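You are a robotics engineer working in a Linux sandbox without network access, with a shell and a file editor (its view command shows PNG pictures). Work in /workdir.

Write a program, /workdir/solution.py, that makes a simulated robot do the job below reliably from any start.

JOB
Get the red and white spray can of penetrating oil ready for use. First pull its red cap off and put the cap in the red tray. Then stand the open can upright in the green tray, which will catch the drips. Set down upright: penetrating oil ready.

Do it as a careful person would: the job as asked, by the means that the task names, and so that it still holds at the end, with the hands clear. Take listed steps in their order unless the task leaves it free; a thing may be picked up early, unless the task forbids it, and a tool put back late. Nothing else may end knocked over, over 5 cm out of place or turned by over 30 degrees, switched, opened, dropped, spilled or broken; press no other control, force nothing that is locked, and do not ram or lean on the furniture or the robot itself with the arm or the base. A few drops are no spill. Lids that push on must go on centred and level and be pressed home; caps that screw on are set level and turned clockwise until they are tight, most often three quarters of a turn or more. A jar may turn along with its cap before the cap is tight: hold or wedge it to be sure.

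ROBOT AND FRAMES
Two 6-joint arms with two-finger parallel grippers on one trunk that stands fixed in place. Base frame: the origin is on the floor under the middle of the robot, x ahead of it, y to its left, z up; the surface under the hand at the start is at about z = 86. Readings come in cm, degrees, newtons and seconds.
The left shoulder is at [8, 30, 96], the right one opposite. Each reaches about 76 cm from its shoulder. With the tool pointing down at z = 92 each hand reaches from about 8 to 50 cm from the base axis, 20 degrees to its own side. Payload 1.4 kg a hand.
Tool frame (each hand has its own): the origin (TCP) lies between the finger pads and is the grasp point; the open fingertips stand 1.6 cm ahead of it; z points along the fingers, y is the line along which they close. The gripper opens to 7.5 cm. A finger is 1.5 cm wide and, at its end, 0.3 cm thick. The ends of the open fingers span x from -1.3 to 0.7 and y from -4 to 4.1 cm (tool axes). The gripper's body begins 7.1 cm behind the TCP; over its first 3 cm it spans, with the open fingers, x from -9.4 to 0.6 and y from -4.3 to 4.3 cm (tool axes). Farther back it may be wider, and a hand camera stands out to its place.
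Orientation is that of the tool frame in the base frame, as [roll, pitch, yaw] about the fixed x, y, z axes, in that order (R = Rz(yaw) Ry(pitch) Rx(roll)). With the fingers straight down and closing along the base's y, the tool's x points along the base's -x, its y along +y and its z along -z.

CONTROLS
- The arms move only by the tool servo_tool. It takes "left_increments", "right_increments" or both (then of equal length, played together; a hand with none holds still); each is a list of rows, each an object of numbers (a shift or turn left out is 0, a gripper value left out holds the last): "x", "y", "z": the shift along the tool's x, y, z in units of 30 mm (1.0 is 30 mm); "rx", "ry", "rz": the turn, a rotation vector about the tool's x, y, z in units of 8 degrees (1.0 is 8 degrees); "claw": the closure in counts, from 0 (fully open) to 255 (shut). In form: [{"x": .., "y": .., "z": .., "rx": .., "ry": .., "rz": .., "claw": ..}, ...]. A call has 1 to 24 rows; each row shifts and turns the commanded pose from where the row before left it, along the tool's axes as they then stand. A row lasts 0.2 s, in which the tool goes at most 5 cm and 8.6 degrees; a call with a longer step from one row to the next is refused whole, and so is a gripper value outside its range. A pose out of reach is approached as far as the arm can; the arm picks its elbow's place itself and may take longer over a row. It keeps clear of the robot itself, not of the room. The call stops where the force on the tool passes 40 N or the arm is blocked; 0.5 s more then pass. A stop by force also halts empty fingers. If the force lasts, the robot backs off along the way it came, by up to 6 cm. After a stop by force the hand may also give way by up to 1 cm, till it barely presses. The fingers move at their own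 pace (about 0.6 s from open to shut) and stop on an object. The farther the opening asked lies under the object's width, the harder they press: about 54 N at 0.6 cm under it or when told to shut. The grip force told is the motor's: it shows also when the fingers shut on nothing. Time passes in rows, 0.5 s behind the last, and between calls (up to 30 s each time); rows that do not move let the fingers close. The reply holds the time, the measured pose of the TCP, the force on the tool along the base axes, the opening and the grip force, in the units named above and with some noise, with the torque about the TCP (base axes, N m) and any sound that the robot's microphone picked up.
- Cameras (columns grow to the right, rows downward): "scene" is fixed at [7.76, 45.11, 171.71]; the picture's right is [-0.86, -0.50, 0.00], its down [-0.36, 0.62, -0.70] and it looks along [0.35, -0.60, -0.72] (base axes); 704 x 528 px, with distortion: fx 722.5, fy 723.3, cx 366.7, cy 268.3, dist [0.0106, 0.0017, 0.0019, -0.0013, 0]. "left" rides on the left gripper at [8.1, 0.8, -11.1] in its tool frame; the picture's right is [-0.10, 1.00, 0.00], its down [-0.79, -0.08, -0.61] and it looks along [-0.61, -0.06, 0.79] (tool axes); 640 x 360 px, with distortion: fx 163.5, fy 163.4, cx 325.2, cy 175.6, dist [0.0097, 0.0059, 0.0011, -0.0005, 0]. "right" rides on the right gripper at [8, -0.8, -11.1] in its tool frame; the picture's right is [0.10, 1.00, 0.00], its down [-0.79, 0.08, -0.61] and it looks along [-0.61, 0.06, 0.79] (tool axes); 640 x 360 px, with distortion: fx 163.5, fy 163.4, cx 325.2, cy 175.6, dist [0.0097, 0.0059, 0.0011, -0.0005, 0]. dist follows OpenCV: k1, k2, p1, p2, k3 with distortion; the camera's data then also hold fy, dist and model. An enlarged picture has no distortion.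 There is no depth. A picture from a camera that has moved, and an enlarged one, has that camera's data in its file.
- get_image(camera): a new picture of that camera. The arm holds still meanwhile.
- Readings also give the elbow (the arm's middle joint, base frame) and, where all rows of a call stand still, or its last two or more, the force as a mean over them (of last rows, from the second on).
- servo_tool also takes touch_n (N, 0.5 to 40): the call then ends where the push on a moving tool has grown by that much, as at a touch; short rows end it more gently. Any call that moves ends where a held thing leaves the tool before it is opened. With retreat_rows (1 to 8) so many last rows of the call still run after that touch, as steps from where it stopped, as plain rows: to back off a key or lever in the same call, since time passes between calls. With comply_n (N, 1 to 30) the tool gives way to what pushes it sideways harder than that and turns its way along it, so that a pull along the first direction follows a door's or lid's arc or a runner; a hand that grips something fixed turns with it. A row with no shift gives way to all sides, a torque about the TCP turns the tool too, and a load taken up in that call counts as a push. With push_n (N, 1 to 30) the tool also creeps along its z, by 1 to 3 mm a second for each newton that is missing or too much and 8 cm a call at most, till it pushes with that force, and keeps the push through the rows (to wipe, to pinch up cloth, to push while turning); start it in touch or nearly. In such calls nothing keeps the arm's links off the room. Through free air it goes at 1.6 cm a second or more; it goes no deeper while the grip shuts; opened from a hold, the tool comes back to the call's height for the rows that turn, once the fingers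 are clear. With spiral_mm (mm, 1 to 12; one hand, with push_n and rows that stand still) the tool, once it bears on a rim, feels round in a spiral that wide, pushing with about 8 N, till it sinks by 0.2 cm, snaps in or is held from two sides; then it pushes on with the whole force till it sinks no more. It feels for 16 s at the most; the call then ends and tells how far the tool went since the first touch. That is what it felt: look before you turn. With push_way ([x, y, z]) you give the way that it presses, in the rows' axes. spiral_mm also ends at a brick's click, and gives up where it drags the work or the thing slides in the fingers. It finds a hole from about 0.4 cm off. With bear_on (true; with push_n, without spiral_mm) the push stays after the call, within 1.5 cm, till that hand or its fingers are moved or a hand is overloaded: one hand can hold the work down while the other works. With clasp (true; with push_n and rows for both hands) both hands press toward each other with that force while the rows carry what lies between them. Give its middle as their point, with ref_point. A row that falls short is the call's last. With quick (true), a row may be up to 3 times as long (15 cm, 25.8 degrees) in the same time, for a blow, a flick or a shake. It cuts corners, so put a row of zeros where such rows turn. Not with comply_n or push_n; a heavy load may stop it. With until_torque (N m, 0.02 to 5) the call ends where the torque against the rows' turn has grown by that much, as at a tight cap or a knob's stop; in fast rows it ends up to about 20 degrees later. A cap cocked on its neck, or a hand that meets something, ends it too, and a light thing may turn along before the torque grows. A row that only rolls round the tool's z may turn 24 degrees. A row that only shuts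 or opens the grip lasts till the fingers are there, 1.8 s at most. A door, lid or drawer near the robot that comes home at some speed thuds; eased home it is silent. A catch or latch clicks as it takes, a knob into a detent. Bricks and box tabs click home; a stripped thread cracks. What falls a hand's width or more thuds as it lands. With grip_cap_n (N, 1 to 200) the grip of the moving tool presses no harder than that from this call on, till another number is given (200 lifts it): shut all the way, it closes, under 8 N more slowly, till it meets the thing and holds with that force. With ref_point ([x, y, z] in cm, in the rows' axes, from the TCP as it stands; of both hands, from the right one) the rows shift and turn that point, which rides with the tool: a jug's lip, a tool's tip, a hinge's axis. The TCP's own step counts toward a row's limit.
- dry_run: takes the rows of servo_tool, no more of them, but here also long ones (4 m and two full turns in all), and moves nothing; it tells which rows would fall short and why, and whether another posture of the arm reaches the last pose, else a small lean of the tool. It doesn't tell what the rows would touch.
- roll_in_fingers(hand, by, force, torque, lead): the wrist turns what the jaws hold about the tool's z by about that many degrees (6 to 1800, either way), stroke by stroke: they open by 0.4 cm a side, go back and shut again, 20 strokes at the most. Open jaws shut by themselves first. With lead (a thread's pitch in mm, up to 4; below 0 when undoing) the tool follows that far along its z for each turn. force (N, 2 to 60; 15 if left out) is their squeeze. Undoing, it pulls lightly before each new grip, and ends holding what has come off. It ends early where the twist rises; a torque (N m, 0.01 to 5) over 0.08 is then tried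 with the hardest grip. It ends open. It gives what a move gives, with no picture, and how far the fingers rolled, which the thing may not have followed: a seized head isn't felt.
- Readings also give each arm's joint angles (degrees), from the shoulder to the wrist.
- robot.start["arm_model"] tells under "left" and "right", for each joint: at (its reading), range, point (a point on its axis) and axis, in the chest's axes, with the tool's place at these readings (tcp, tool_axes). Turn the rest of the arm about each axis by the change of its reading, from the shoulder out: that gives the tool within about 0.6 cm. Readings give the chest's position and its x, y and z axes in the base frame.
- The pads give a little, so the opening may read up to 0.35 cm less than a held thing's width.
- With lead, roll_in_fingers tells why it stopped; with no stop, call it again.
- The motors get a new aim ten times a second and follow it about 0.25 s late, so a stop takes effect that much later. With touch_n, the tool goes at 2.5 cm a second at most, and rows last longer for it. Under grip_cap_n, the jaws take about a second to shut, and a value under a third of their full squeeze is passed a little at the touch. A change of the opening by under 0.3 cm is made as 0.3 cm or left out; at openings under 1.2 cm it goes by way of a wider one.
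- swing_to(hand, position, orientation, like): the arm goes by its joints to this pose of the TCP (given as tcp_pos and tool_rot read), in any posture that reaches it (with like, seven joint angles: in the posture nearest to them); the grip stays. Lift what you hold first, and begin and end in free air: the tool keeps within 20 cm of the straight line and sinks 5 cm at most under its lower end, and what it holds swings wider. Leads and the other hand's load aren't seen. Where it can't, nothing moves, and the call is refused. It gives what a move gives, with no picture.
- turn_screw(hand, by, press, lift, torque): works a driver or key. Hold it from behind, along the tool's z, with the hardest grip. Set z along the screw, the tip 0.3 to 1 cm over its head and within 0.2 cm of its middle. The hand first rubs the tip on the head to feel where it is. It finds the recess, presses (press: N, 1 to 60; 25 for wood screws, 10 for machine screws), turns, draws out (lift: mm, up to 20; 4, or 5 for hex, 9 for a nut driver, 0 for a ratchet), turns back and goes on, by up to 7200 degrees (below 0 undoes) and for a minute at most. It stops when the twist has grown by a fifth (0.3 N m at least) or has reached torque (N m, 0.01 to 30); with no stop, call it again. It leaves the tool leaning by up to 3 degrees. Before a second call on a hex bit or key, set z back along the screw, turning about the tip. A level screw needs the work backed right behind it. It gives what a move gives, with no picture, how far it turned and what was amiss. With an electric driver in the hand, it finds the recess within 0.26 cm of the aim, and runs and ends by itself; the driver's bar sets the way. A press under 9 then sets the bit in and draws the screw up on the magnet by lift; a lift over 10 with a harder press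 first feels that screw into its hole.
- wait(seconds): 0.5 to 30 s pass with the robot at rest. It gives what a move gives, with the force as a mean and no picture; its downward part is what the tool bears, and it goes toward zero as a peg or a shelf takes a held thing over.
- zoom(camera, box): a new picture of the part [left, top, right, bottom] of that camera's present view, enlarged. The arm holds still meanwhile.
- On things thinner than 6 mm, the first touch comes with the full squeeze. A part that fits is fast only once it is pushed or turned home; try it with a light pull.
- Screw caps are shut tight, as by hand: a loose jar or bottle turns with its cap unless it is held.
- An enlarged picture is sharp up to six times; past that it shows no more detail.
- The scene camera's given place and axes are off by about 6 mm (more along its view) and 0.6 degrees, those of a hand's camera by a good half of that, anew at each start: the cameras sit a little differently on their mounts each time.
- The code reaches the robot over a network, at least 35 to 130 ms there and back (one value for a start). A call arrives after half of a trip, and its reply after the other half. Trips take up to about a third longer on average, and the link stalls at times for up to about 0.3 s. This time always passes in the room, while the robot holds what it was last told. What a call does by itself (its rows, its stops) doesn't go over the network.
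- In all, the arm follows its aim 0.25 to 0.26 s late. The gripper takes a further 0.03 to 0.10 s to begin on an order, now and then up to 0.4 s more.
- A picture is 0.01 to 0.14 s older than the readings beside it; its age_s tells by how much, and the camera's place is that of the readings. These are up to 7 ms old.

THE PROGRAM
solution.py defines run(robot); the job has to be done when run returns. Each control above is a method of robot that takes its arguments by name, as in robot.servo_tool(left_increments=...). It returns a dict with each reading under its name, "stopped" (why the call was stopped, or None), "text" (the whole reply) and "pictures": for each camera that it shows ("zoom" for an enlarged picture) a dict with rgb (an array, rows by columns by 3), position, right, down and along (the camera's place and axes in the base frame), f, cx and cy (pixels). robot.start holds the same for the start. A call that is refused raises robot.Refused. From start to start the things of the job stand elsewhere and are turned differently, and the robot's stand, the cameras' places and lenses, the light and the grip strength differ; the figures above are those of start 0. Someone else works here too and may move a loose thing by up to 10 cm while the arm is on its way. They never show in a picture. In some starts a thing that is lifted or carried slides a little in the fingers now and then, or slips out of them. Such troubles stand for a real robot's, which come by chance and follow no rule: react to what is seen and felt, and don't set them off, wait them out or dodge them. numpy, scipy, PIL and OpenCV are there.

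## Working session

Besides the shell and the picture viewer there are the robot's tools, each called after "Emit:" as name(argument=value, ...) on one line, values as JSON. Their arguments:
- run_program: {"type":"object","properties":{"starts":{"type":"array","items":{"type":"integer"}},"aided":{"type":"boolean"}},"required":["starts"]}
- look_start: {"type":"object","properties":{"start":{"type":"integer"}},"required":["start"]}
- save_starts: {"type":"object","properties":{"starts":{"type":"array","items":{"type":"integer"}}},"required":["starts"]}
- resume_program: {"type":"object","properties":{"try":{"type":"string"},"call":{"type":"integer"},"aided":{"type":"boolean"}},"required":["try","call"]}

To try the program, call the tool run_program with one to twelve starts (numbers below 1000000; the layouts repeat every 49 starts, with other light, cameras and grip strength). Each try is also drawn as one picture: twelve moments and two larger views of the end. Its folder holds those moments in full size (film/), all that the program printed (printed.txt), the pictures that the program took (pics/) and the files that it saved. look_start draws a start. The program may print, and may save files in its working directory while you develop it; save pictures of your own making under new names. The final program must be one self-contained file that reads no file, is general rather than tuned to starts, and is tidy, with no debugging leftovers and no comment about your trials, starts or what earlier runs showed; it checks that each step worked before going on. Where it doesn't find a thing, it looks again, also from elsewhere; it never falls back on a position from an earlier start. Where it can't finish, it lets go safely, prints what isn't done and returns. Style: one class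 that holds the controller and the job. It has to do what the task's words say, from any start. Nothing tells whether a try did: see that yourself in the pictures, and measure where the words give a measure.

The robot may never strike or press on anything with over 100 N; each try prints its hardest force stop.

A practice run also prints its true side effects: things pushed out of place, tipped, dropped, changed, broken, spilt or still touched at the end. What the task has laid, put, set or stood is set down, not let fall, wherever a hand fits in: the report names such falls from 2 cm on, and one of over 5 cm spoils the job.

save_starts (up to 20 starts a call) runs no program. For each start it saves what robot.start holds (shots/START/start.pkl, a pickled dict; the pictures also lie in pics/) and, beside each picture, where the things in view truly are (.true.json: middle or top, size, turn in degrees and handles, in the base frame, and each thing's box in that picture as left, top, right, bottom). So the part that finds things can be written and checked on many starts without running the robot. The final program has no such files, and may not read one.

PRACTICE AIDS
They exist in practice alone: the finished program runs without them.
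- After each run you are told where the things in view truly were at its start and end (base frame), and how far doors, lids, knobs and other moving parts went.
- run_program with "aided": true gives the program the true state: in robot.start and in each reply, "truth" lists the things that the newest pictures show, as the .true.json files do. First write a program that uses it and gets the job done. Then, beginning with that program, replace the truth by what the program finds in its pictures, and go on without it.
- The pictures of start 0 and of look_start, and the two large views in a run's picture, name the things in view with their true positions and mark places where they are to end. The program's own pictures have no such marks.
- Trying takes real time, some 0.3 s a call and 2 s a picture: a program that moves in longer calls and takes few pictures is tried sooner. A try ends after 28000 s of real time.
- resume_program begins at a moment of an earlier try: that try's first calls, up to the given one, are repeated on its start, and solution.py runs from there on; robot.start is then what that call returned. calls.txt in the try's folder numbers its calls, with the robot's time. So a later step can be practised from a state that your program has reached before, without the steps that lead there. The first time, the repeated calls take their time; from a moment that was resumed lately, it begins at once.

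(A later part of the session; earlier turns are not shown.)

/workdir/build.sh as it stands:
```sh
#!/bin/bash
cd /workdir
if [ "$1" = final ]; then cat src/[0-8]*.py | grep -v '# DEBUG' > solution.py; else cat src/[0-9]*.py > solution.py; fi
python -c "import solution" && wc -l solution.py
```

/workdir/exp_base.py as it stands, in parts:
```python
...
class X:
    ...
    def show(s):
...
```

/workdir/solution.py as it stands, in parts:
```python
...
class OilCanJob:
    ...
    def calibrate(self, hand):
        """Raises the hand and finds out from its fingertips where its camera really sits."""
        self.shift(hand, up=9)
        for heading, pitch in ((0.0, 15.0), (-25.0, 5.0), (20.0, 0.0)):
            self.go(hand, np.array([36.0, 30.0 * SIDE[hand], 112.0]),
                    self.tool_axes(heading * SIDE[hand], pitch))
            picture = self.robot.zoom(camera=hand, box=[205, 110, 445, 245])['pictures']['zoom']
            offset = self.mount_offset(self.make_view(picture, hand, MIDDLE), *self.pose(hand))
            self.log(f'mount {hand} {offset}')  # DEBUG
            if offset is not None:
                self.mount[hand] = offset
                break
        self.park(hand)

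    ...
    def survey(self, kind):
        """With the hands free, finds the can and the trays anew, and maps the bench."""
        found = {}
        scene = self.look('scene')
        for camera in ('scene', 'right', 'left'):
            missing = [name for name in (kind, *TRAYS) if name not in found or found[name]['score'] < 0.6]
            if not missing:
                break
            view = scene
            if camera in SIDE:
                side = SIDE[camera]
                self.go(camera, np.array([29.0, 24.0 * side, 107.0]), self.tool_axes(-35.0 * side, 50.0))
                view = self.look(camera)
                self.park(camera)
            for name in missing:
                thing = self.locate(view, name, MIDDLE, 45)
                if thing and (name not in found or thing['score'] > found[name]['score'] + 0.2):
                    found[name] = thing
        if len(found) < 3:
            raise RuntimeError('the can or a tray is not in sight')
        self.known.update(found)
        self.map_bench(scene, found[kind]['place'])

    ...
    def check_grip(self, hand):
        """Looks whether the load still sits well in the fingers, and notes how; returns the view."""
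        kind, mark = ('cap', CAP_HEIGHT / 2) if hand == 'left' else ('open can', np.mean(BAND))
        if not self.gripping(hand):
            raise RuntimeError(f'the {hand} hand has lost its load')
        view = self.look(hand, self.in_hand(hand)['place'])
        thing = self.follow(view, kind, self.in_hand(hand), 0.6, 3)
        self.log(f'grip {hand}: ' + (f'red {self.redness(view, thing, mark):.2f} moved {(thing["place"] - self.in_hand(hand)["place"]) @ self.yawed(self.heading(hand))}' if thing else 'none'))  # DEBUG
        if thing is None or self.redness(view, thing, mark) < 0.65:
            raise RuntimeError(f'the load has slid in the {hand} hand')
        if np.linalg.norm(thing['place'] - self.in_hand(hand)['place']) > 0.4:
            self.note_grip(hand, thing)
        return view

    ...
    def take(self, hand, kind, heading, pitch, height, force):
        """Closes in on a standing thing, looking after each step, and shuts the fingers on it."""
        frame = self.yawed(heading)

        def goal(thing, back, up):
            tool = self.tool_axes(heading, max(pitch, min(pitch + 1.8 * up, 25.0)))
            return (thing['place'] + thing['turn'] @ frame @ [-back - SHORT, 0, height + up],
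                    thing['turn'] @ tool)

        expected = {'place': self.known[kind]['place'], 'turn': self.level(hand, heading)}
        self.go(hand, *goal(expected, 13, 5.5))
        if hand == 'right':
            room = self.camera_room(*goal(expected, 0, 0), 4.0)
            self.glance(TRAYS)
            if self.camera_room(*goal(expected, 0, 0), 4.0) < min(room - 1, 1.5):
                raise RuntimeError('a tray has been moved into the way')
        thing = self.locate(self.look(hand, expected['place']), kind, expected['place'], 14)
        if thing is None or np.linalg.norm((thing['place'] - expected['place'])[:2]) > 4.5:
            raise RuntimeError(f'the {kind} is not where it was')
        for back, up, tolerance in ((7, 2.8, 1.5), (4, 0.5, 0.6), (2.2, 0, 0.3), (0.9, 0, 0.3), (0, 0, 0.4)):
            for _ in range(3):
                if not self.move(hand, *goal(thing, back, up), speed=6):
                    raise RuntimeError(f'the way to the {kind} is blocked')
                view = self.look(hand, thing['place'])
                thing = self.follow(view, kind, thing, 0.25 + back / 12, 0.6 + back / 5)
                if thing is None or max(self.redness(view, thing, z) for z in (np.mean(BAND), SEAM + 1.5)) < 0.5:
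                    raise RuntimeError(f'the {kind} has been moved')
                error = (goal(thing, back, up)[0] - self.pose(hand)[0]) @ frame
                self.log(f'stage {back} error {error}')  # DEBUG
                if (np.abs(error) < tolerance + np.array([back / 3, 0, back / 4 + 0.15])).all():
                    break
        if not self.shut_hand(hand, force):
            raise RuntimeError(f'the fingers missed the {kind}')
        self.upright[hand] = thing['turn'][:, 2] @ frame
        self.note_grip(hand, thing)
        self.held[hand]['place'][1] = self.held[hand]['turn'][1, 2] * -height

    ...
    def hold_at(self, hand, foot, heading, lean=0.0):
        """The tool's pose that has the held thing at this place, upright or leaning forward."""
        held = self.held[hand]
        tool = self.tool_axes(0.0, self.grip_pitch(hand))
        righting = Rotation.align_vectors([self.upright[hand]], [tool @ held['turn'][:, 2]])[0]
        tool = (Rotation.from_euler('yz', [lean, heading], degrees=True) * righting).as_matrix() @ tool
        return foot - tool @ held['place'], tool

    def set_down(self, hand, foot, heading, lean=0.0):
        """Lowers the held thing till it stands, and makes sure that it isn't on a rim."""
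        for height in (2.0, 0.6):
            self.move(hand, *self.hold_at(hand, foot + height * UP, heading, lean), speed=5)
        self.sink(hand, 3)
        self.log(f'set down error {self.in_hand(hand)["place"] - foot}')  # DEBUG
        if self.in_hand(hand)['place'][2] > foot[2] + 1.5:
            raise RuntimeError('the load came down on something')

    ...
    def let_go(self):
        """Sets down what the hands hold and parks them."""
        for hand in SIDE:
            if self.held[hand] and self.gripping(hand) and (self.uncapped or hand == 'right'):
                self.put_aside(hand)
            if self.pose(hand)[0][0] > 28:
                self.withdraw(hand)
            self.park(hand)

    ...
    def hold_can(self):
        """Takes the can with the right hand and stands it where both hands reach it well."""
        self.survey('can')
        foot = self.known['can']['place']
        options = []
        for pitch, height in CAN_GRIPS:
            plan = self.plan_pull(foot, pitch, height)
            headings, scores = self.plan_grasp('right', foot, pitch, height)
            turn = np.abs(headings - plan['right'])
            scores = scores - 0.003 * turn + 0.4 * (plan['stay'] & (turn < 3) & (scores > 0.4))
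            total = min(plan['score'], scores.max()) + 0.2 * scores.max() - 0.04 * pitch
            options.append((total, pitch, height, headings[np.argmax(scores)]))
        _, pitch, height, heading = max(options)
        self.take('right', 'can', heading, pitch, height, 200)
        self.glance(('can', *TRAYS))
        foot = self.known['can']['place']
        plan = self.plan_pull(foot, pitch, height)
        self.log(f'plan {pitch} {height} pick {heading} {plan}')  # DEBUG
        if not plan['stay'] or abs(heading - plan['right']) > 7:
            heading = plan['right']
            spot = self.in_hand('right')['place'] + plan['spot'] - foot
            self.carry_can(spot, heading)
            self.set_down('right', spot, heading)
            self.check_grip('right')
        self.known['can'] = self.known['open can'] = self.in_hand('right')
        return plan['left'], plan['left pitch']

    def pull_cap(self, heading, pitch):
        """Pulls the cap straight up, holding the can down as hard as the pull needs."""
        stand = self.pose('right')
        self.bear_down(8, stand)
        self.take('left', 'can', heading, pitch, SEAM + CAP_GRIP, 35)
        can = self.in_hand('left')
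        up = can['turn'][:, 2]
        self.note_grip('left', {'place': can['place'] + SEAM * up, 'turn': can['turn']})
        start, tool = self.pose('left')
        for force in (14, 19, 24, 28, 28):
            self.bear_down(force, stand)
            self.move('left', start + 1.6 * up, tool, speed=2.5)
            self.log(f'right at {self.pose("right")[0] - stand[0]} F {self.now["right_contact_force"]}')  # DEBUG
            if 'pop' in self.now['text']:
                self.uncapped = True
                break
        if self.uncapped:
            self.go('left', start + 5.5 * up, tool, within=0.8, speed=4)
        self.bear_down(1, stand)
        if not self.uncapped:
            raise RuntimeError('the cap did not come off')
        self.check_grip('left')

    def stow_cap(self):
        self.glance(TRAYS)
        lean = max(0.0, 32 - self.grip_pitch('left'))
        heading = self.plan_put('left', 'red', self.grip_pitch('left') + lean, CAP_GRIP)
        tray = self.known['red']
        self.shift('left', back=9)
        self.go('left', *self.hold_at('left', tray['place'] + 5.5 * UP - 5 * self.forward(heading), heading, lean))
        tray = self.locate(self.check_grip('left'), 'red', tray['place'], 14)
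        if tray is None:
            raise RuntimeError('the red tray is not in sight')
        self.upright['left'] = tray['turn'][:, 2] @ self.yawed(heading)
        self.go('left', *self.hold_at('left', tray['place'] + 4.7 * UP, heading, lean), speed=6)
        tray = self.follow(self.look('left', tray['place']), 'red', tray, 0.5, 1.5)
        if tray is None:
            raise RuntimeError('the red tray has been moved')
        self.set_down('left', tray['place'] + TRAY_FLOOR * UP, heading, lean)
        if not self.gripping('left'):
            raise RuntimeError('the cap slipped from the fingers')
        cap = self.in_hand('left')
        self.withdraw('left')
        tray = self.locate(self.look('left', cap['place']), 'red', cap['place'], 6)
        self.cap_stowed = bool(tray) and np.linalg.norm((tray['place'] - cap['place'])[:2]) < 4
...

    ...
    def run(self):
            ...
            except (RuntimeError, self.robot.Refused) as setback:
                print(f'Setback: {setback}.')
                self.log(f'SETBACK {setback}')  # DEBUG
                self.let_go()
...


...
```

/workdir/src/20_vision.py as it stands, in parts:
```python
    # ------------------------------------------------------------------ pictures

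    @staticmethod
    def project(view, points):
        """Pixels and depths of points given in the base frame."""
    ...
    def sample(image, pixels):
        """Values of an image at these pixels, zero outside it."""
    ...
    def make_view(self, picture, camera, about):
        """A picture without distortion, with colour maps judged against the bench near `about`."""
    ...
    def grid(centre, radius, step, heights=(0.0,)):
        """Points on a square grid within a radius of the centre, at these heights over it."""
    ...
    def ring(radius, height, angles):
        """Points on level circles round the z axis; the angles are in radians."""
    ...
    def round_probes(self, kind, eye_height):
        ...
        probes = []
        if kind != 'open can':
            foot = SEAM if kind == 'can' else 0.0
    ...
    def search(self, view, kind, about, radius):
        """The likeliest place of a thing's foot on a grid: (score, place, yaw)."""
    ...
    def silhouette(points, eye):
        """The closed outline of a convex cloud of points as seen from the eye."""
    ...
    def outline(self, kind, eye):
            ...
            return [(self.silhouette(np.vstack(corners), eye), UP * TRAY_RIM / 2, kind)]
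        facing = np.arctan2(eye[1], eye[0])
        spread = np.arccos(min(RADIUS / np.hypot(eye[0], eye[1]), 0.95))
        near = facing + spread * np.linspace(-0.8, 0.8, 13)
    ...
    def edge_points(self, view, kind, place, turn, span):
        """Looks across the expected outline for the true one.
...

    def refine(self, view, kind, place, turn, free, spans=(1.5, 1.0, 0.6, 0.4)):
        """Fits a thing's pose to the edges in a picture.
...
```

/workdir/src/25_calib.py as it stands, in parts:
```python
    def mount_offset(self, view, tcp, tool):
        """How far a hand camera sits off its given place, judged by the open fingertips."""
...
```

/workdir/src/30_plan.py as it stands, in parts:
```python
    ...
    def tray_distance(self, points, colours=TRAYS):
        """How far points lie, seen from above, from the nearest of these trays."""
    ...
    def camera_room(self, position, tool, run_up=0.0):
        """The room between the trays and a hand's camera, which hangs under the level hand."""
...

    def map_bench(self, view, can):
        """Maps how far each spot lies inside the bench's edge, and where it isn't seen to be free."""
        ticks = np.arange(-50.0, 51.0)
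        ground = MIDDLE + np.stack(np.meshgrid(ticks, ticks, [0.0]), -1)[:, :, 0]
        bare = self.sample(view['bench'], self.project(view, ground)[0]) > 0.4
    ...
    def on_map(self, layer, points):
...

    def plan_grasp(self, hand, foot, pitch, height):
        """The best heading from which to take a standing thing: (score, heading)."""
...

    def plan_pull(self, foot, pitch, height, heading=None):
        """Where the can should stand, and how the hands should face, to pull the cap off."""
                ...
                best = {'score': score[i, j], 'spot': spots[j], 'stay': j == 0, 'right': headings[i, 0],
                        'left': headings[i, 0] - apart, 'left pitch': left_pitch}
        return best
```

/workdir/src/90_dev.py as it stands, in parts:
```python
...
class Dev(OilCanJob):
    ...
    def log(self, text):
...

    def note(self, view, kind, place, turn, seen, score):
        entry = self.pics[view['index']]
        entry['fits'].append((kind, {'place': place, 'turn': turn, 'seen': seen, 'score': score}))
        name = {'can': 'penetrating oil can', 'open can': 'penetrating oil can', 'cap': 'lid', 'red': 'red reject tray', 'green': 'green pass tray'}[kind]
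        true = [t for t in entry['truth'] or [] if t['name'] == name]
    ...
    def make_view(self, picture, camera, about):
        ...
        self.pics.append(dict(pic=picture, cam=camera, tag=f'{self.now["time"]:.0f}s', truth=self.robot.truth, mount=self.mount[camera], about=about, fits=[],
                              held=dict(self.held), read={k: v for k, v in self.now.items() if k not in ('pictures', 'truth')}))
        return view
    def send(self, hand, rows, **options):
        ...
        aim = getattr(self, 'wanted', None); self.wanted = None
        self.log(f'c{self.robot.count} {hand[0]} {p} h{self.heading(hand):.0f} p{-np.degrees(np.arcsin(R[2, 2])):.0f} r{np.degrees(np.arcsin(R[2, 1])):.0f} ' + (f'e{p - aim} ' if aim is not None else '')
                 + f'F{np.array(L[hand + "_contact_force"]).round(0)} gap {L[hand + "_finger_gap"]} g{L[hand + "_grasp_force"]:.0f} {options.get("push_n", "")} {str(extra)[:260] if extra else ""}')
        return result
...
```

View /workdir/v/a.png

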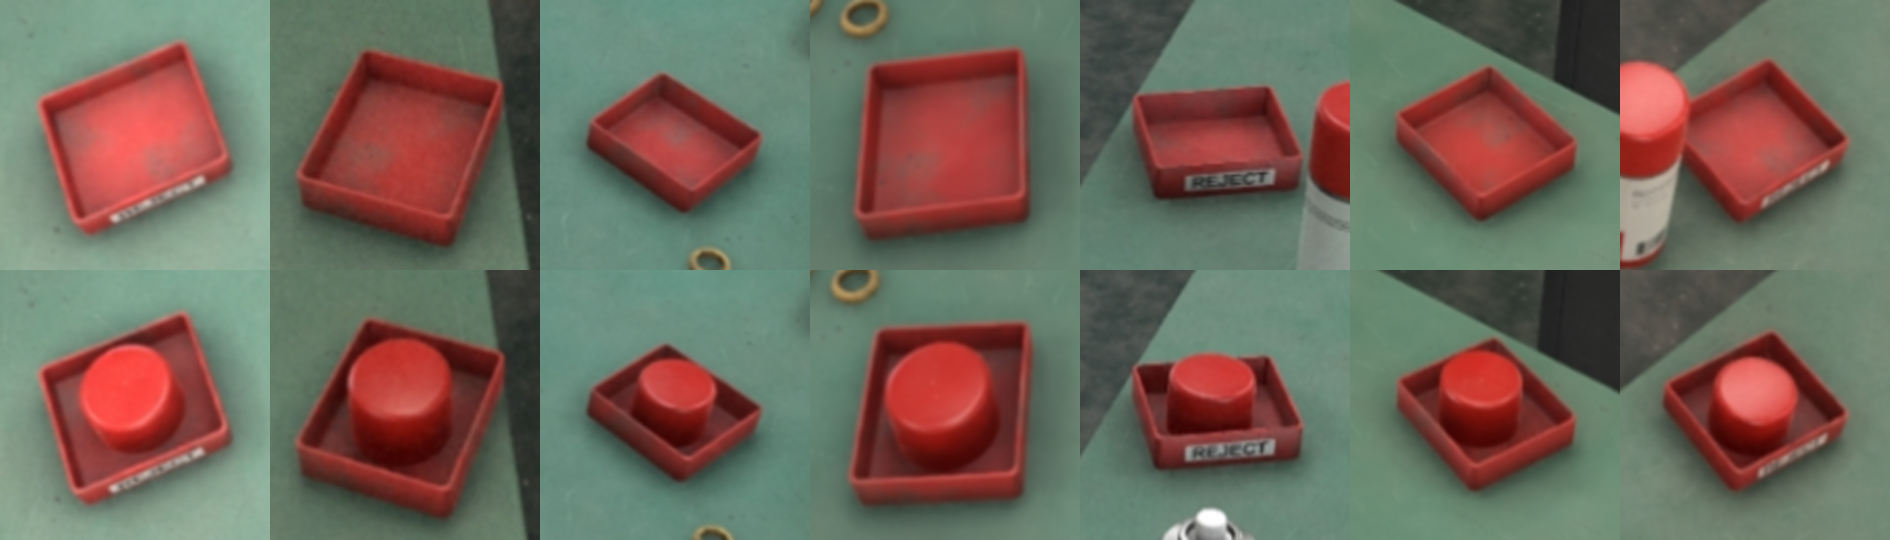

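```bash
cd /workdir && cp -r src src_v1 && cat > src/00_head.py <<'EOF'
"""Uncap the spray can, put the cap in the red tray and stand the can in the green tray.

The right hand holds the can down on the bench while the left hand, coming from the opposite
side, pulls the cap off. Things are found by fitting their outlines to the pictures: roughly in
the scene camera, then finely in a hand camera. After any setback the hands set down what they
hold, and the job goes on from what the pictures then show.

Lengths are in cm, angles in degrees. A thing is a dict of its kind, the place of its foot and
its turn; a heading is the direction, seen from above, in which a hand's fingers point.
"""
import re

import cv2
import numpy as np
from scipy import ndimage
from scipy.spatial.transform import Rotation

BENCH = 86.0                            # height of the bench top
MIDDLE = np.array([54.0, 0.0, BENCH])   # of the area that the arms can work in
RADIUS = 3.25                           # of the can and of its cap
SEAM, CAN_TOP = 13.0, 17.6              # heights of the cap's two ends on the can
CAP_HEIGHT = CAN_TOP - SEAM
BAND = (0.35, 1.5)                      # heights of the red band round the can's foot
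TRAY = np.array([5.5, 5.0])             # half length and half width of a tray
TRAY_RIM, TRAY_FLOOR = 3.0, 0.4
HOVER = TRAY_RIM + 1.7                  # height at which a load is carried

FINGER_END = np.array([[0.47, 3.83, 1.55], [0.47, 4.03, 1.55], [0.5, 4.38, -0.5],
                       [0.5, 3.78, -0.5], [-2.5, 3.78, -0.2], [-0.4, 3.78, 1.55]])  # tool axes
CAMERA_CORNER = np.array([8.8, 0.0, -12.3])     # the lowest point of a level hand, in tool axes
CAN_GRIPS = ((9.0, 8.3), (15.0, 9.6))   # pitch of the hand, height of the grip on the can
CAP_GRIP = 2.9                          # height of the grip on the cap
SHORT = 0.5                             # a grip stays short of the axis, to leave the other hand room
GENTLE, FIRM = 35, 200                  # limits of the grip force, in newtons
ATTEMPTS = 10

UP = np.array([0.0, 0.0, 1.0])
SIDE = {'left': 1, 'right': -1}
TRAYS = ('red', 'green')


class OilCanJob:
    def __init__(self, robot):
        self.robot = robot
        self.now = robot.start                          # the newest readings
        self.aim = dict.fromkeys(SIDE)                  # where each hand would be without a load
        self.held = dict.fromkeys(SIDE)                 # the held thing, in tool axes
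        self.upright = dict.fromkeys(SIDE, UP)          # the true vertical, in a hand's readings
        self.skew = dict.fromkeys(SIDE)                 # a hand's readings less the scene camera's
        self.mount = {camera: np.zeros(3) for camera in ('scene', *SIDE)}
        self.bench_tint = {camera: np.array([0.21, 0.13, 4.9]) for camera in self.mount}
        self.known = {}                                 # each thing as it was last seen
        self.inside_edge = self.clutter = None          # maps of the bench
        self.empty_tray = None                          # the shading in the red tray without the cap
        self.capped, self.cap_stowed, self.can_stood = True, False, False

EOF
cat > src/10_motion.py <<'EOF'
    # ------------------------------------------------------------------ motion

    @staticmethod
    def yawed(yaw):
        return Rotation.from_euler('z', yaw, degrees=True).as_matrix()

    @staticmethod
    def forward(heading):
        heading = np.radians(heading)
        return np.stack([np.cos(heading), np.sin(heading), np.zeros_like(heading)], -1)

    def tool_axes(self, heading, pitch):
        """The tool's axes, as columns, with the fingers pointing this way and closing level."""
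        pitch = np.radians(pitch)[..., None]
        z = self.forward(heading) * np.cos(pitch) - UP * np.sin(pitch)
        y = np.broadcast_to(self.forward(np.add(heading, 90)), z.shape)
        return np.stack([np.cross(y, z), y, z], -1)

    def pose(self, hand):
        turn = Rotation.from_euler('xyz', self.now[hand + '_tool_rot'], degrees=True)
        return np.array(self.now[hand + '_tcp_pos']), turn.as_matrix()

    def heading(self, hand):
        across = self.pose(hand)[1][:, 1]
        return np.degrees(np.arctan2(-across[0], across[1]))

    def level(self, hand, heading):
        """The tilt that upright things have in this hand's readings, which are some degrees off."""
        vertical = self.yawed(heading) @ self.upright[hand]
        return Rotation.align_vectors([vertical], [UP])[0].as_matrix()

    def send(self, hand, rows, **options):
        self.now = self.robot.servo_tool(**{hand + '_increments': rows}, **options)

    def steer(self, hand, position, tool, speed):
        """Eases the commanded pose along a straight line. False if the robot stopped the hand."""
        start, axes = self.aim[hand]
        way, turn = position - start, Rotation.from_matrix(axes.T @ tool).as_rotvec(degrees=True)
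        count = max(np.linalg.norm(way) / speed / 0.2, np.linalg.norm(turn) / 5, 2)
        share = np.linspace(0, 1, int(np.ceil(count)) + 1)
        share = np.r_[share - 0.1 * np.sin(2 * np.pi * share), 1.0]
        frames = axes @ Rotation.from_rotvec(np.outer(share, turn), degrees=True).as_matrix()
        rows = [dict(zip(('x', 'y', 'z', 'rx', 'ry', 'rz'),
                         (np.r_[way @ frame / 3, turn / 8] * step).tolist()))
                for frame, step in zip(frames, np.diff(share))]
        self.aim[hand] = position, tool
        for first in range(0, len(rows), 24):
            self.send(hand, rows[first:first + 24])
            if self.now['stopped']:
                self.aim[hand] = self.pose(hand)
                return False
            fell_short = re.search(r'out of reach\D*(\d+)', self.now['text'])
            if fell_short:
                last = min(first + int(fell_short[1]) - 1, len(rows))
                self.aim[hand] = start + way * share[last], frames[last]
                break
        return True

    def move(self, hand, position, tool=None, speed=14.0):
        """Takes the step from the measured pose to this one, and so makes up for the arm's sag."""
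        here, axes = self.pose(hand)
        if not self.held[hand]:
            self.aim[hand] = here, axes
        aim, aim_axes = self.aim[hand]
        turn = np.eye(3) if tool is None else tool @ axes.T
        return self.steer(hand, aim + position - here, turn @ aim_axes, speed)

    def go(self, hand, position, tool=None, within=1.5, speed=14.0):
        """Moves through free air until the tool is there, or as near as it gets."""
        for _ in range(3):
            if not self.move(hand, position, tool, speed):
                return
            if np.linalg.norm(self.pose(hand)[0] - position) < within:
                return

    def strain(self, hand, pose, rise):
        """Draws a hand that holds something fast up or down, and keeps its pose in all else."""
        self.move(hand, np.r_[pose[0][:2], self.pose(hand)[0][2] + rise], pose[1], speed=3)

    def relax(self, hand):
        """Takes the strain out of an arm whose load rests on something."""
        self.steer(hand, *self.pose(hand), speed=5)

    def sink(self, hand, position, tool):
        """Lowers the hand at this place until its load stands and bears its own weight."""
        for _ in range(14):
            height = self.pose(hand)[0][2]
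            self.steer(hand, np.r_[position[:2], height - 2.0], tool, speed=3)
            if self.pose(hand)[0][2] > height - 0.6:
                break
        self.relax(hand)

    def shut_hand(self, hand, force):
        self.send(hand, [{'claw': 255}] + [{'x': 0.0}] * 5, grip_cap_n=force)
        return self.gripping(hand)

    def gripping(self, hand):
        """Whether the fingers are shut on something as wide as the can."""
        return 5.7 < self.now[hand + '_finger_gap'] < 7.0 and self.now[hand + '_grasp_force'] > 8

    def withdraw(self, hand):
        """Opens the fingers, and draws them up and back from what they held."""
        if self.held[hand]:
            self.relax(hand)
        self.held[hand] = None
        self.send(hand, [{'claw': 0}, {'x': 0.0}, {'x': 0.0}])
        position, tool = self.pose(hand)
        heading, pitch = self.heading(hand), np.degrees(np.arcsin(-tool[2, 2]))
        for back, up in ((0.5, 2.2), (3.5, 3.2)):
            self.move(hand, position - back * self.forward(heading) + up * UP, tool, speed=4)
        self.go(hand, position - 10 * self.forward(heading) + 6.5 * UP,
                self.tool_axes(heading, max(pitch, 25)))

    def park(self, hand):
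        self.go(hand, np.array([26.0, 32.0 * SIDE[hand], 104.0]), self.tool_axes(0.0, 45.0))

EOF
python - <<'EOF'
import re
s=open('src/20_vision.py').read()
# outline: lying cap
s=s.replace("""        facing = np.arctan2(eye[1], eye[0])
        spread = np.arccos""","""        if kind == 'lying cap':
            ends = self.ring(RADIUS, np.array([[-0.5], [0.5]]) * CAP_HEIGHT, np.arange(36) * np.pi / 18)
            return [(self.silhouette(ends[:, ::-1] + UP * RADIUS, eye), UP * RADIUS, 'red')]
        facing = np.arctan2(eye[1], eye[0])
        spread = np.arccos""")
s=s[:s.index("    def refine(")]+'''    def refine(self, view, thing, shift, tilt, yaw, spans):
        """Fits a thing's pose to the edges in a picture, and notes the share of them that fit.

        `shift`, `tilt` and `yaw` tell how far the given pose may be off, `spans` how far to look
        for the edges in each round. The scene camera is too far off to tell a thing's height.
        """
        kind = thing['kind']
        rise = 0.01 if view['camera'] == 'scene' else shift
        yaw = yaw if kind in (*TRAYS, 'lying cap') else 0.01
        spread = np.r_[shift, shift, rise, np.radians([tilt, tilt, yaw])]
        state = np.zeros(6)

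        def pose(x):
            return thing['place'] + x[:3], Rotation.from_rotvec(x[3:]).as_matrix() @ thing['turn']

        def misfit(x):
            place, turn = pose(x)
            return ((self.project(view, place + points @ turn.T)[0] - found) * normals).sum(1)

        for span in spans:
            points, found, normals, clear = self.edge_points(view, kind, *pose(state), span)
            per_cm = view['f'] / self.project(view, pose(state)[0])[1]
            noise = max(0.6, 0.2 * span * per_cm)
            for _ in range(5):
                error = misfit(state)
                slope = np.column_stack([(misfit(state + 1e-4 * e) - error) / 1e-4
                                         for e in np.eye(6)])
                weight = 0.3 * clear / (1 + (error / noise) ** 2) ** 2 / noise ** 2
                state = state - np.linalg.solve(
                    slope.T @ (weight[:, None] * slope) + np.diag(spread ** -2.0),
                    slope.T @ (weight * error) + state / spread ** 2)
        fitting = (clear > 0.3) & (np.abs(misfit(state)) < max(1.2, 0.15 * per_cm))
        return dict(thing, place=pose(state)[0], turn=pose(state)[1], seen=fitting.mean())

    def locate(self, view, kind, about, radius):
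        """Finds a thing within a radius of `about`; None if it isn't there."""
        score, place, yaw = self.search(view, kind, about, radius)
        guesses = [(kind, yaw)]
        if kind in TRAYS:
            guesses.append((kind, yaw + 90))
        if kind == 'cap':
            guesses += [('lying cap', axis) for axis in range(0, 180, 30)]
        tilt = 0.01 if view['camera'] == 'scene' else 3
        guesses = [{'kind': shape, 'place': place, 'turn': view['level'] @ self.yawed(angle),
                    'score': score} for shape, angle in guesses]
        thing = max((self.refine(view, guess, 3, tilt, 20, (1.5, 1.0, 0.6, 0.4))
                     for guess in guesses), key=lambda fit: fit['seen'])
        self.note(view, thing, score)  # DEBUG
        return thing if score > 0.25 and thing['seen'] > 0.15 else None

    def follow(self, view, thing, shift, tilt):
        """Fits a thing again that should be close to where it was; None if it isn't there."""
        thing = self.refine(view, thing, shift, tilt, 4, (0.4 + shift, 0.5, 0.35))
        self.note(view, thing, None)  # DEBUG
        return thing if thing['seen'] > 0.15 else None

    def redness(self, view, thing, heights):
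        """The greatest share of red round the near side of a can or cap at one of these heights."""
        eye = (view['eye'] - thing['place']) @ thing['turn']
        angles = np.arctan2(eye[1], eye[0]) + np.linspace(-1.0, 1.0, 21)
        points = self.ring(RADIUS, np.array(heights)[:, None], angles).reshape(len(heights), -1, 3)
        pixels = self.project(view, thing['place'] + points @ thing['turn'].T)[0]
        shown = self.sample(view['rgb'], pixels).sum(-1) > 30
        return np.max((self.sample(view['red'], pixels) * shown).sum(1) / np.maximum(shown.sum(1), 4))

    def shading(self, view, tray):
        """The brightness over the middle of a tray."""
        pixels = self.project(view, self.grid(tray['place'], 3.5, 0.25, [TRAY_RIM]))[0]
        return np.log(self.sample(view['rgb'], pixels).sum(1) + 20)

'''
open('src/20_vision.py','w').write(s)
s=open('src/25_calib.py').read().lstrip('\n').rstrip('\n')+'\n\n'
open('src/25_calib.py','w').write(s)
s=open('src/30_plan.py').read()
s=s[:s.index("    @staticmethod\n    def forward")].lstrip('\n')+s[s.index("    @staticmethod\n    def slack"):]
a=s.index("    def plan_grasp"); b=s.index("    def plan_pull")
s=s[:a]+'''    def rate(self, hand, foot, headings, pitch, height):
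        """How well a hand can take or leave a thing at this place from each of these headings."""
        tool, ahead = self.tool_axes(headings, pitch), self.forward(headings)
        grip = foot + UP * height
        slack = np.min([self.slack(hand, grip - back * ahead + up * UP, tool) + back / 2
                        for back, up in ((0, 0), (0, 5), (12, 5))], 0)
        room = self.camera_room(grip, tool, 4.0)
        if hand == 'left':
            can = self.known['can']['place'] - grip
            nearest = np.clip(ahead @ can, -30, -6)[:, None] * ahead
            room = np.minimum(room, np.linalg.norm((can - nearest)[:, :2], axis=1) - 9)
        score = np.minimum(np.minimum(slack / 20, room / 3.5), 1)
        return score - 0.3 * self.on_map(self.clutter, grip + tool @ CAMERA_CORNER)

    def best_heading(self, hand, foot, pitch, height, wish):
        """The best heading for a hand at this place, and its score; near `wish`, all else equal."""
        headings = -SIDE[hand] * np.arange(-50.0, 126.0, 5.0)
        scores = self.rate(hand, foot, headings, pitch, height) - 0.003 * np.abs(headings - wish)
        return headings[np.argmax(scores)], scores.max()

'''+s[b:].replace("def plan_pull(self, foot, pitch, height, heading=None):","def plan_pull(self, foot, pitch, height):")
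open('src/30_plan.py','w').write(s.rstrip('\n')+'\n\n')
EOF
cat > src/40_job.py <<'EOF'
    # ------------------------------------------------------------------ looking

    def look(self, camera, about=MIDDLE):
        picture = self.robot.get_image(camera=camera)['pictures'][camera]
        return self.make_view(picture, camera, about)

    def calibrate(self, hand):
        """Raises the hand and finds out from its fingertips where its camera really sits."""
        self.go(hand, self.pose(hand)[0] + 9 * UP)
        for heading, pitch in ((0.0, 15.0), (-25.0, 5.0), (20.0, 0.0)):
            self.go(hand, np.array([36.0, 30.0 * SIDE[hand], 112.0]),
                    self.tool_axes(heading * SIDE[hand], pitch))
            picture = self.robot.zoom(camera=hand, box=[205, 110, 445, 245])['pictures']['zoom']
            offset = self.mount_offset(self.make_view(picture, hand, MIDDLE), *self.pose(hand))
            self.log(f'mount {hand} {offset}')  # DEBUG
            if offset is not None:
                self.mount[hand] = offset
                break
        self.park(hand)

    def find(self, scene, kinds):
        """Searches the whole bench for things, with the hand cameras too if need be."""
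        found = {}
        for camera in ('scene', 'right', 'left'):
            missing = [kind for kind in kinds if kind not in found or found[kind]['score'] < 0.6]
            if not missing:
                break
            view = scene
            if camera in SIDE:
                side = SIDE[camera]
                self.go(camera, np.array([29.0, 24.0 * side, 107.0]),
                        self.tool_axes(-35.0 * side, 50.0))
                view = self.look(camera)
                self.park(camera)
            for kind in missing:
                thing = self.locate(view, kind, MIDDLE, 45)
                if thing and (kind not in found or thing['score'] > found[kind]['score'] + 0.2):
                    found[kind] = dict(thing, view=view)
        return found

    def survey(self):
        """With the hands parked, finds all things anew and sees how far the job has got."""
        scene = self.look('scene')
        kind = 'can' if self.capped else 'open can'
        found = self.find(scene, (kind, *TRAYS))
        if len(found) < 3:
            raise RuntimeError('the can or a tray is not in sight')
        can = found.pop(kind)
        self.known = dict(found, can=can)
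        self.map_bench(scene)
        self.capped = self.redness(can['view'], can, [SEAM + CAP_GRIP]) > 0.4
        if self.capped or self.empty_tray is None:
            self.empty_tray = self.shading(scene, found['red'])
        self.cap_stowed = self.cap_stowed and self.red_tray_filled(scene)
        if not self.capped and not self.cap_stowed:
            cap = self.find(scene, ('cap',)).get('cap')
            if cap and cap['score'] > 0.55 and self.tray_distance(cap['place'], ('red',)) > 1:
                self.known['cap'] = cap
            else:
                self.cap_stowed = self.red_tray_filled(scene)
        offset = (can['place'] - found['green']['place']) @ found['green']['turn']
        self.can_stood = can['seen'] > 0.3 and (np.abs(offset[:2]) < TRAY - RADIUS + 0.7).all()
        self.log(f'survey capped {self.capped} stowed {self.cap_stowed} stood {self.can_stood} {offset}')  # DEBUG

    def red_tray_filled(self, scene):
        self.log(f'filled {np.std(self.shading(scene, self.known["red"]) - self.empty_tray):.2f}')  # DEBUG
        return np.std(self.shading(scene, self.known['red']) - self.empty_tray) > 0.13

    def glance(self):
        """Brings the trays and the held can up to date, as far as the scene camera shows them."""
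        scene = self.look('scene')
        for colour in TRAYS:
            before = self.known[colour]
            tray = self.locate(scene, colour, np.r_[before['place'][:2], BENCH], 14)
            if tray and tray['score'] > 0.45 and tray['seen'] > 0.35:
                moved = np.linalg.norm(tray['place'] - before['place']) > 0.8
                self.known[colour] = tray if moved or tray['seen'] > 0.75 else before
        if self.held['right']:
            foot = self.in_hand('right')['place']
            can = self.locate(scene, 'can' if self.capped else 'open can', foot - self.skew['right'], 6)
            if can and can['seen'] > 0.3:
                self.skew['right'] = foot - can['place']
            self.known['can']['place'] = foot - self.skew['right']
        return scene

    def in_hand(self, hand):
        """The thing in this hand, where the hand's readings have it."""
        position, tool = self.pose(hand)
        held = self.held[hand]
        return dict(held, place=position + tool @ held['place'], turn=tool @ held['turn'])

    def note_grip(self, hand, thing):
        position, tool = self.pose(hand)
        self.held[hand] = dict(thing, place=(thing['place'] - position) @ tool,
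                               turn=tool.T @ thing['turn'])

    def check_grip(self, hand):
        """Looks whether the load still sits well in the fingers, and notes how; returns the view."""
        if not self.gripping(hand):
            raise RuntimeError(f'the {hand} hand has lost its load')
        before = self.in_hand(hand)
        view = self.look(hand, before['place'])
        thing = self.follow(view, before, 0.6, 3)
        marks = [0.9, 1.2] if hand == 'right' else [1.5, 2.5]
        self.log(f'grip {hand}: ' + (f'red {self.redness(view, thing, marks):.2f} moved {(thing["place"] - before["place"]) @ self.yawed(self.heading(hand))}' if thing else 'none'))  # DEBUG
        if thing is None or self.redness(view, thing, marks) < 0.65:
            if hand == 'right':                         # the can may hang as low as the bench
                lowest = np.r_[before['place'][:2], BENCH + self.skew[hand][2]]
                self.note_grip(hand, dict(before, place=lowest))
            raise RuntimeError(f'the load has slid in the {hand} hand')
        if np.linalg.norm(thing['place'] - before['place']) > 0.4:
            self.note_grip(hand, thing)
        return view

    # ------------------------------------------------------------------ taking and putting

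    def take(self, hand, kind, place, heading, pitch, height, force):
        """Closes in on a standing thing, looking after each step, and shuts the fingers on it."""
        steep = max(pitch - 35, 0) / 25

        def goal(thing, back, up):
            tool = self.tool_axes(0.0, max(pitch, min(pitch + 1.8 * up, 25.0)))
            offset = [-back * (1 - 0.3 * steep) - SHORT, 0, height + up + 0.6 * steep * back]
            return thing['place'] + thing['turn'] @ offset, thing['turn'] @ tool

        expected = {'place': place, 'turn': self.level(hand, heading) @ self.yawed(heading)}
        self.go(hand, *goal(expected, 13, 5.5))
        if hand == 'right':
            room = self.camera_room(*goal(expected, 0, 0), 4.0)
            self.glance()
            if self.camera_room(*goal(expected, 0, 0), 4.0) < min(room - 1, 1.5):
                raise RuntimeError('a tray has been moved into the way')
        thing = self.locate(self.look(hand, place), kind, place, 14)
        if thing is None or np.linalg.norm((thing['place'] - place)[:2]) > 4.5:
            raise RuntimeError(f'the {kind} is not where it was')
        swing = heading
        if thing['kind'] == 'lying cap':                # it is taken along its axis
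            swing = 180 * (thing['turn'][:, 0] @ self.forward(heading) < 0)
        thing['turn'] = thing['turn'] @ self.yawed(swing)
        if thing['turn'][:, 0] @ self.forward(heading) < 0.85:
            raise RuntimeError('the cap does not lie as it seemed to')
        for back, up, slop in ((7, 2.8, 1.5), (4, 0.5, 0.6), (2.2, 0, 0.3), (0.9, 0, 0.3), (0, 0, 0.4)):
            for _ in range(3):
                if not self.move(hand, *goal(thing, back, up), speed=6):
                    raise RuntimeError(f'the way to the {kind} is blocked')
                view = self.look(hand, thing['place'])
                thing = self.follow(view, thing, 0.25 + back / 12, 0.6 + back / 5)
                if thing is None or self.redness(view, thing, [0.9, 1.2, SEAM + 1.5]) < 0.45:
                    raise RuntimeError(f'the {kind} has been moved')
                error = (goal(thing, back, up)[0] - self.pose(hand)[0]) @ thing['turn']
                self.log(f'stage {back} error {error}')  # DEBUG
                if (np.abs(error) < slop + np.array([back / 3, 0, back / 4 + 0.15])).all():
                    break
        self.aim[hand] = self.pose(hand)
        if not self.shut_hand(hand, force):
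            raise RuntimeError(f'the fingers missed the {kind}')
        self.upright[hand] = thing['turn'][:, 2] @ self.yawed(self.heading(hand))
        self.skew[hand] = thing['place'] - np.r_[place[:2], BENCH]
        self.note_grip(hand, dict(thing, kind='open can' if kind == 'can' else thing['kind']))
        self.held[hand]['place'][1] = self.held[hand]['turn'][1, 2] * -height   # the fingers centre it

    def grip_pitch(self, hand):
        return np.degrees(np.arcsin(-self.held[hand]['turn'][2, 2]))

    def hold_at(self, hand, foot, heading, lean=0.0):
        """The tool's pose that has the held thing at this place, upright or leaning forward."""
        held = self.held[hand]
        tool = self.tool_axes(0.0, self.grip_pitch(hand))
        righting = Rotation.align_vectors([self.upright[hand]], [tool @ held['turn'][:, 2]])[0]
        facing = Rotation.from_euler('yz', [lean, heading], degrees=True)
        tool = (facing * righting).as_matrix() @ tool
        return foot - tool @ held['place'], tool

    def set_down(self, hand, foot, heading, lean=0.0):
        """Lowers the held thing till it stands, and makes sure that it isn't on a rim."""
        for height in (2.0, 0.8):
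            self.go(hand, *self.hold_at(hand, foot + height * UP, heading, lean), 0.6, speed=5)
        self.sink(hand, *self.hold_at(hand, foot, heading, lean))
        self.log(f'set down error {self.in_hand(hand)["place"] - foot}')  # DEBUG
        self.check_grip(hand)
        if self.in_hand(hand)['place'][2] > foot[2] + 1.6:
            raise RuntimeError('the load came down on something')

    def carry_can(self, foot, heading):
        """Carries the can in short legs, clear of the trays' rims, to hover over a place."""
        skew = self.skew['right']
        start, facing = self.in_hand('right')['place'] - skew, self.heading('right')
        legs = int(max(np.linalg.norm((foot - start)[:2]) / 9, abs(heading - facing) / 25)) + 1
        for share in np.linspace(0, 1, legs + 1)[int(start[2] > BENCH + TRAY_RIM + 0.8):]:
            place = np.r_[(start + share * (foot - start))[:2], BENCH + HOVER] + skew
            self.go('right', *self.hold_at('right', place, facing + share * (heading - facing)),
                    0.8, speed=8)
            self.check_grip('right')

    def put_aside(self, hand):
        """Stands the load, by feel, on the nearest free spot of the bench."""
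        skew, heading = self.skew[hand], self.heading(hand)
        foot = self.in_hand(hand)['place'] - skew
        spots = self.grid(np.r_[foot[:2], BENCH], 20, 1.0)
        room = np.minimum(self.tray_distance(spots), self.on_map(self.inside_edge, spots) + 1) - RADIUS
        grips, tool = self.hold_at(hand, spots, heading)
        room = np.min([room, self.camera_room(grips, tool) + 1, self.slack(hand, grips, tool) / 3], 0)
        if hand == 'left':
            room = np.minimum(room, np.linalg.norm(spots - self.known['can']['place'], axis=1) - 12)
        distance = np.linalg.norm((spots - foot)[:, :2], axis=1)
        cost = distance + 10 * np.maximum(1.0 - room, 0) + 20 * self.on_map(self.clutter, spots)
        spot = spots[np.argmin(cost)]
        if distance[np.argmin(cost)] > 1.5:
            for place in (foot, spot):
                place = np.r_[place[:2], max(foot[2], BENCH + HOVER)]
                self.go(hand, *self.hold_at(hand, place + skew, heading), 0.8, speed=8)
            self.go(hand, *self.hold_at(hand, spot + skew + 1.5 * UP, heading), speed=5)
        self.sink(hand, *self.hold_at(hand, spot + skew, heading))

    def let_go(self):
        """Sets down what the hands hold and parks them."""
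        for hand in SIDE:
            if self.held[hand] and self.gripping(hand) and (hand == 'right' or not self.capped):
                self.put_aside(hand)
            if self.pose(hand)[0][0] > 28 or self.now[hand + '_finger_gap'] < 7:
                self.withdraw(hand)
                self.park(hand)

    # ------------------------------------------------------------------ the job

    def hold_can(self):
        """Takes the can with the right hand and stands it where both hands reach it well."""
        foot = self.known['can']['place']
        options = []
        for pitch, height in CAN_GRIPS:
            plan = self.plan_pull(foot, pitch, height)
            heading, score = self.best_heading('right', foot, pitch, height, plan['right'])
            direct = self.rate('right', foot, np.array([plan['right']]), pitch, height)[0]
            if plan['stay'] and direct > 0.35:
                heading, score = plan['right'], direct + 0.4
            options.append((min(plan['score'], score) + 0.2 * score - 0.04 * pitch,
                            heading, pitch, height))
        _, heading, pitch, height = max(options)
        self.take('right', 'can', foot, heading, pitch, height, FIRM)
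        self.glance()
        plan = self.plan_pull(self.known['can']['place'], pitch, height)
        self.log(f'plan {pitch} {height} pick {heading} ' + ' '.join(f'{k} {np.round(v, 2)}' for k, v in plan.items()))  # DEBUG
        if not plan['stay'] or abs(heading - plan['right']) > 7:
            self.carry_can(plan['spot'], plan['right'])
            self.set_down('right', plan['spot'] + self.skew['right'], plan['right'])
            self.glance()
        return plan['left'], plan['left pitch']

    def pull_cap(self, heading, pitch):
        """Pulls the cap straight up, harder step by step, and holds the can down to match."""
        stand = self.pose('right')
        for _ in range(3):
            self.strain('right', stand, -1.0)
        self.take('left', 'can', self.known['can']['place'], heading, pitch, SEAM + CAP_GRIP, GENTLE)
        can, grip = self.in_hand('left'), self.pose('left')
        self.note_grip('left', dict(can, kind='cap', place=can['place'] + SEAM * can['turn'][:, 2]))
        for step in range(20):
            if step == 9:
                self.shut_hand('left', FIRM)
            if self.now['right_contact_force'][2] + self.now['left_contact_force'][2] < 4:
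                self.strain('right', stand, -1.3)
            self.strain('left', grip, 1.0)
            can_rise = max(self.pose('right')[0][2] - stand[0][2], 0)
            if self.pose('left')[0][2] - grip[0][2] - can_rise > 1.8:
                break
        else:
            raise RuntimeError('the cap did not come off')
        self.log(f'pulled in {step + 1} steps')  # DEBUG
        self.capped = False
        self.go('left', grip[0] + 5.5 * UP, grip[1], 0.8, speed=5)
        self.relax('right')
        self.check_grip('left')

    def fetch_cap(self):
        """Takes the loose cap from the bench with the left hand."""
        cap = self.known.get('cap')
        if cap is None:
            raise RuntimeError('the cap is not in sight')
        headings = np.arange(-150.0, 100.0, 5.0)
        if cap['kind'] == 'lying cap':
            axis = np.degrees(np.arctan2(cap['turn'][1, 0], cap['turn'][0, 0]))
            headings = (axis + np.array([0.0, 180.0]) + 180) % 360 - 180
        across = self.forward(headings + 90)
        room = np.minimum(*(self.tray_distance(cap['place'] + side * across) for side in (-4.2, 4.2)))
        scores = {pitch: np.minimum(self.rate('left', cap['place'], headings, pitch, CAP_GRIP), room)
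                  - 0.001 * np.abs(headings + 40) - 0.005 * pitch for pitch in (42.0, 55.0, 68.0)}
        pitch = max(scores, key=lambda option: scores[option].max())
        self.log(f'fetch {cap["kind"]} pitch {pitch} heading {headings[np.argmax(scores[pitch])]} score {scores[pitch].max():.2f}')  # DEBUG
        self.take('left', 'cap', cap['place'], headings[np.argmax(scores[pitch])], pitch, CAP_GRIP, GENTLE)
        self.go('left', self.pose('left')[0] + 6 * UP, speed=6)
        self.check_grip('left')

    def stow_cap(self):
        """Sets the cap down in the red tray."""
        self.glance()
        tray = self.known['red']
        pitch = np.clip(self.grip_pitch('left'), 32, 40)
        lean = pitch - self.grip_pitch('left')
        hover = HOVER + RADIUS * abs(np.sin(np.radians(lean)))
        heading, score = self.best_heading('left', tray['place'], pitch, CAP_GRIP, self.heading('left'))
        self.log(f'put left {score:.2f} at {heading}')  # DEBUG
        self.go('left', self.pose('left')[0] - 9 * self.forward(self.heading('left')))
        before = tray['place'] + (hover + 0.8) * UP - 5 * self.forward(heading)
        self.go('left', *self.hold_at('left', before, heading, lean))
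        tray = self.locate(self.check_grip('left'), 'red', tray['place'], 14)
        if tray is None:
            raise RuntimeError('the red tray is not in sight')
        self.upright['left'] = tray['turn'][:, 2] @ self.yawed(heading)
        self.go('left', *self.hold_at('left', tray['place'] + hover * UP, heading, lean), speed=6)
        tray = self.follow(self.check_grip('left'), tray, 0.5, 1.5)
        if tray is None:
            raise RuntimeError('the red tray has been moved')
        self.set_down('left', tray['place'] + (TRAY_FLOOR + hover - HOVER) * UP, heading, lean)
        self.withdraw('left')
        self.park('left')
        self.cap_stowed = self.red_tray_filled(self.glance())
        if not self.cap_stowed:
            raise RuntimeError('the cap is not in the red tray')

    def fetch_can(self):
        """Takes the open can with the right hand."""
        foot = self.known['can']['place']
        options = []
        for pitch, height in CAN_GRIPS:
            heading, score = self.best_heading('right', foot, pitch, height, 40)
            options.append((score - 0.05 * pitch, heading, pitch, height))
        self.take('right', 'open can', foot, *max(options)[1:], FIRM)
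        self.glance()

    def stand_can(self):
        """Centres the can over the green tray, as the scene camera sees both, and sets it down."""
        for _ in range(5):
            tray = self.known['green']['place']
            heading, score = self.best_heading('right', tray, self.grip_pitch('right'),
                                               -self.held['right']['place'] @ self.held['right']['turn'][:, 2], self.heading('right'))
            self.log(f'put right {score:.2f} at {heading}')  # DEBUG
            self.carry_can(tray, heading)
            self.glance()
            tray = self.known['green']['place']
            if np.linalg.norm((tray - self.known['can']['place'])[:2]) < 0.7:
                break
        else:
            raise RuntimeError('the can does not get over the green tray')
        self.set_down('right', np.r_[tray[:2], BENCH + TRAY_FLOOR] + self.skew['right'], heading)
        self.withdraw('right')
        self.park('right')

    def work(self):
        """Does the steps that the last survey showed to be still open."""
        if not self.cap_stowed:
            if self.capped:
                self.pull_cap(*self.hold_can())
            else:
                self.fetch_cap()
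            self.stow_cap()
        if not self.can_stood:
            if not self.held['right']:
                self.fetch_can()
            self.stand_can()

    def run(self):
        for hand in SIDE:
            self.calibrate(hand)
        for attempts_left in range(ATTEMPTS, -1, -1):
            try:
                self.let_go()
                self.survey()
                if self.cap_stowed and self.can_stood or not attempts_left:
                    break
                self.work()
            except (RuntimeError, self.robot.Refused) as setback:
                print(f'Setback: {setback}.')
                self.log(f'SETBACK {setback}')  # DEBUG
        undone = [text for text, done in (('the cap is still on the can', not self.capped),
                                          ('the cap is not in the red tray', self.cap_stowed),
                                          ('the can does not stand in the green tray', self.can_stood))
                  if not done]
        print(f'Not done: {"; ".join(undone)}.' if undone else 'Penetrating oil ready.')


def run(robot):
    OilCanJob(robot).run()
EOF
python - <<'EOF'
s=open('src/30_plan.py').read()
s=s.replace("def map_bench(self, view, can):","def map_bench(self, view):").replace("        ticks = np.arange(-50.0, 51.0)\n","        can, ticks = self.known['can']['place'], np.arange(-50.0, 51.0)\n")
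open('src/30_plan.py','w').write(s)
s=open('src/90_dev.py').read()
s=s.replace("""    def note(self, view, kind, place, turn, seen, score):
""","""    def note(self, view, thing, score):
        kind, place, turn, seen = thing['kind'], thing['place'], thing['turn'], thing['seen']
""").replace("'cap': 'lid',","'cap': 'lid', 'lying cap': 'lid',").replace("held=dict(self.held), ","")
s=s.replace("""        self.log(f'c{self.robot.count} {hand[0]} {p}""","""        lead = f'L{self.aim[hand][0] - p} ' if self.held[hand] else ''
        self.log(f'c{self.robot.count} {hand[0]} {p}""").replace("""+ f'F{np.array""","""+ lead + f'F{np.array""")
open('src/90_dev.py','w').write(s)
EOF
./build.sh && cat t_plan.py
```

```text
1045 solution.py
from off import *
from mont import mont
import geo,time
G,new=load(); ims=[]
J=new()
for _ in range(5):
    p=np.array([45,0,95.])+np.random.randn(3)*5; h=np.random.uniform(0,100); R=J.tool_axes(h,20.)
    assert np.allclose(R,geo.ori(h,20)); assert abs(J.slack('right',p,R)-geo.margin(-1,p,R))<.5
for s in range(40):
    J=new(); c=pickle.load(open(f'shots/{s}/start.pkl','rb'))['pictures']['scene']; t0=time.time()
    v=J.make_view(c,'scene',G['MIDDLE'])
    for k in('can','red','green'): J.known[k]=J.locate(v,k,G['MIDDLE'],45)
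    J.map_bench(v,J.known['can']['place']); foot=J.known['can']['place']; o=f'{s:2d} can {foot[:2].round(0)} edge {J.on_map(J.inside_edge,foot[None])[0]:.0f}'
    for gi,(p,z) in enumerate(G['CAN_GRIPS']):
        H,S=J.plan_grasp('right',foot,p,z); b=J.plan_pull(foot,p,z)
        if gi==0: B=b
        if gi==0 or min(S0,B['score'])<.6: o+=f" | pick {S.max():.2f}@{H[S>S.max()-.05].min():.0f}..{H[S>S.max()-.05].max():.0f} pull {b['score']:.2f} {'stay' if b['stay'] else b['spot'][:2]} {b['right']:.0f} D{b['right']-b['left']:.0f} p{b['left pitch']}"
        S0=S.max()
    print(o,f'{time.time()-t0:.1f}s')
    t=np.arange(-50,50.1,.5); g=G['MIDDLE']+np.stack(np.meshgrid(t,t,[0.]),-1)[:,:,0]
    im=J.sample(v['rgb'],J.project(v,g)[0])[...,::-1].astype('u1').copy()
    e=J.on_map(J.inside_edge,g); im[(e>.3)&(e<1.2)]=(0,255,255); cl=J.on_map(J.clutter,g); im[(cl>.15)&(cl<.25)]=(255,0,0)
    P=lambda q:tuple(((q[:2]-G['MIDDLE'][:2]+50)*2).round().astype(int))
    cv2.circle(im,P(B['spot']),6,(255,0,255),1); cv2.line(im,P(B['spot']),P(B['spot']-13*J.forward(B['right'])),(255,0,255),1)
    im=im[::-1].copy(); cv2.putText(im,str(s),(2,16),0,.6,(0,255,255),2); ims.append(im)
mont(ims,'v/a.png',8,240)
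```

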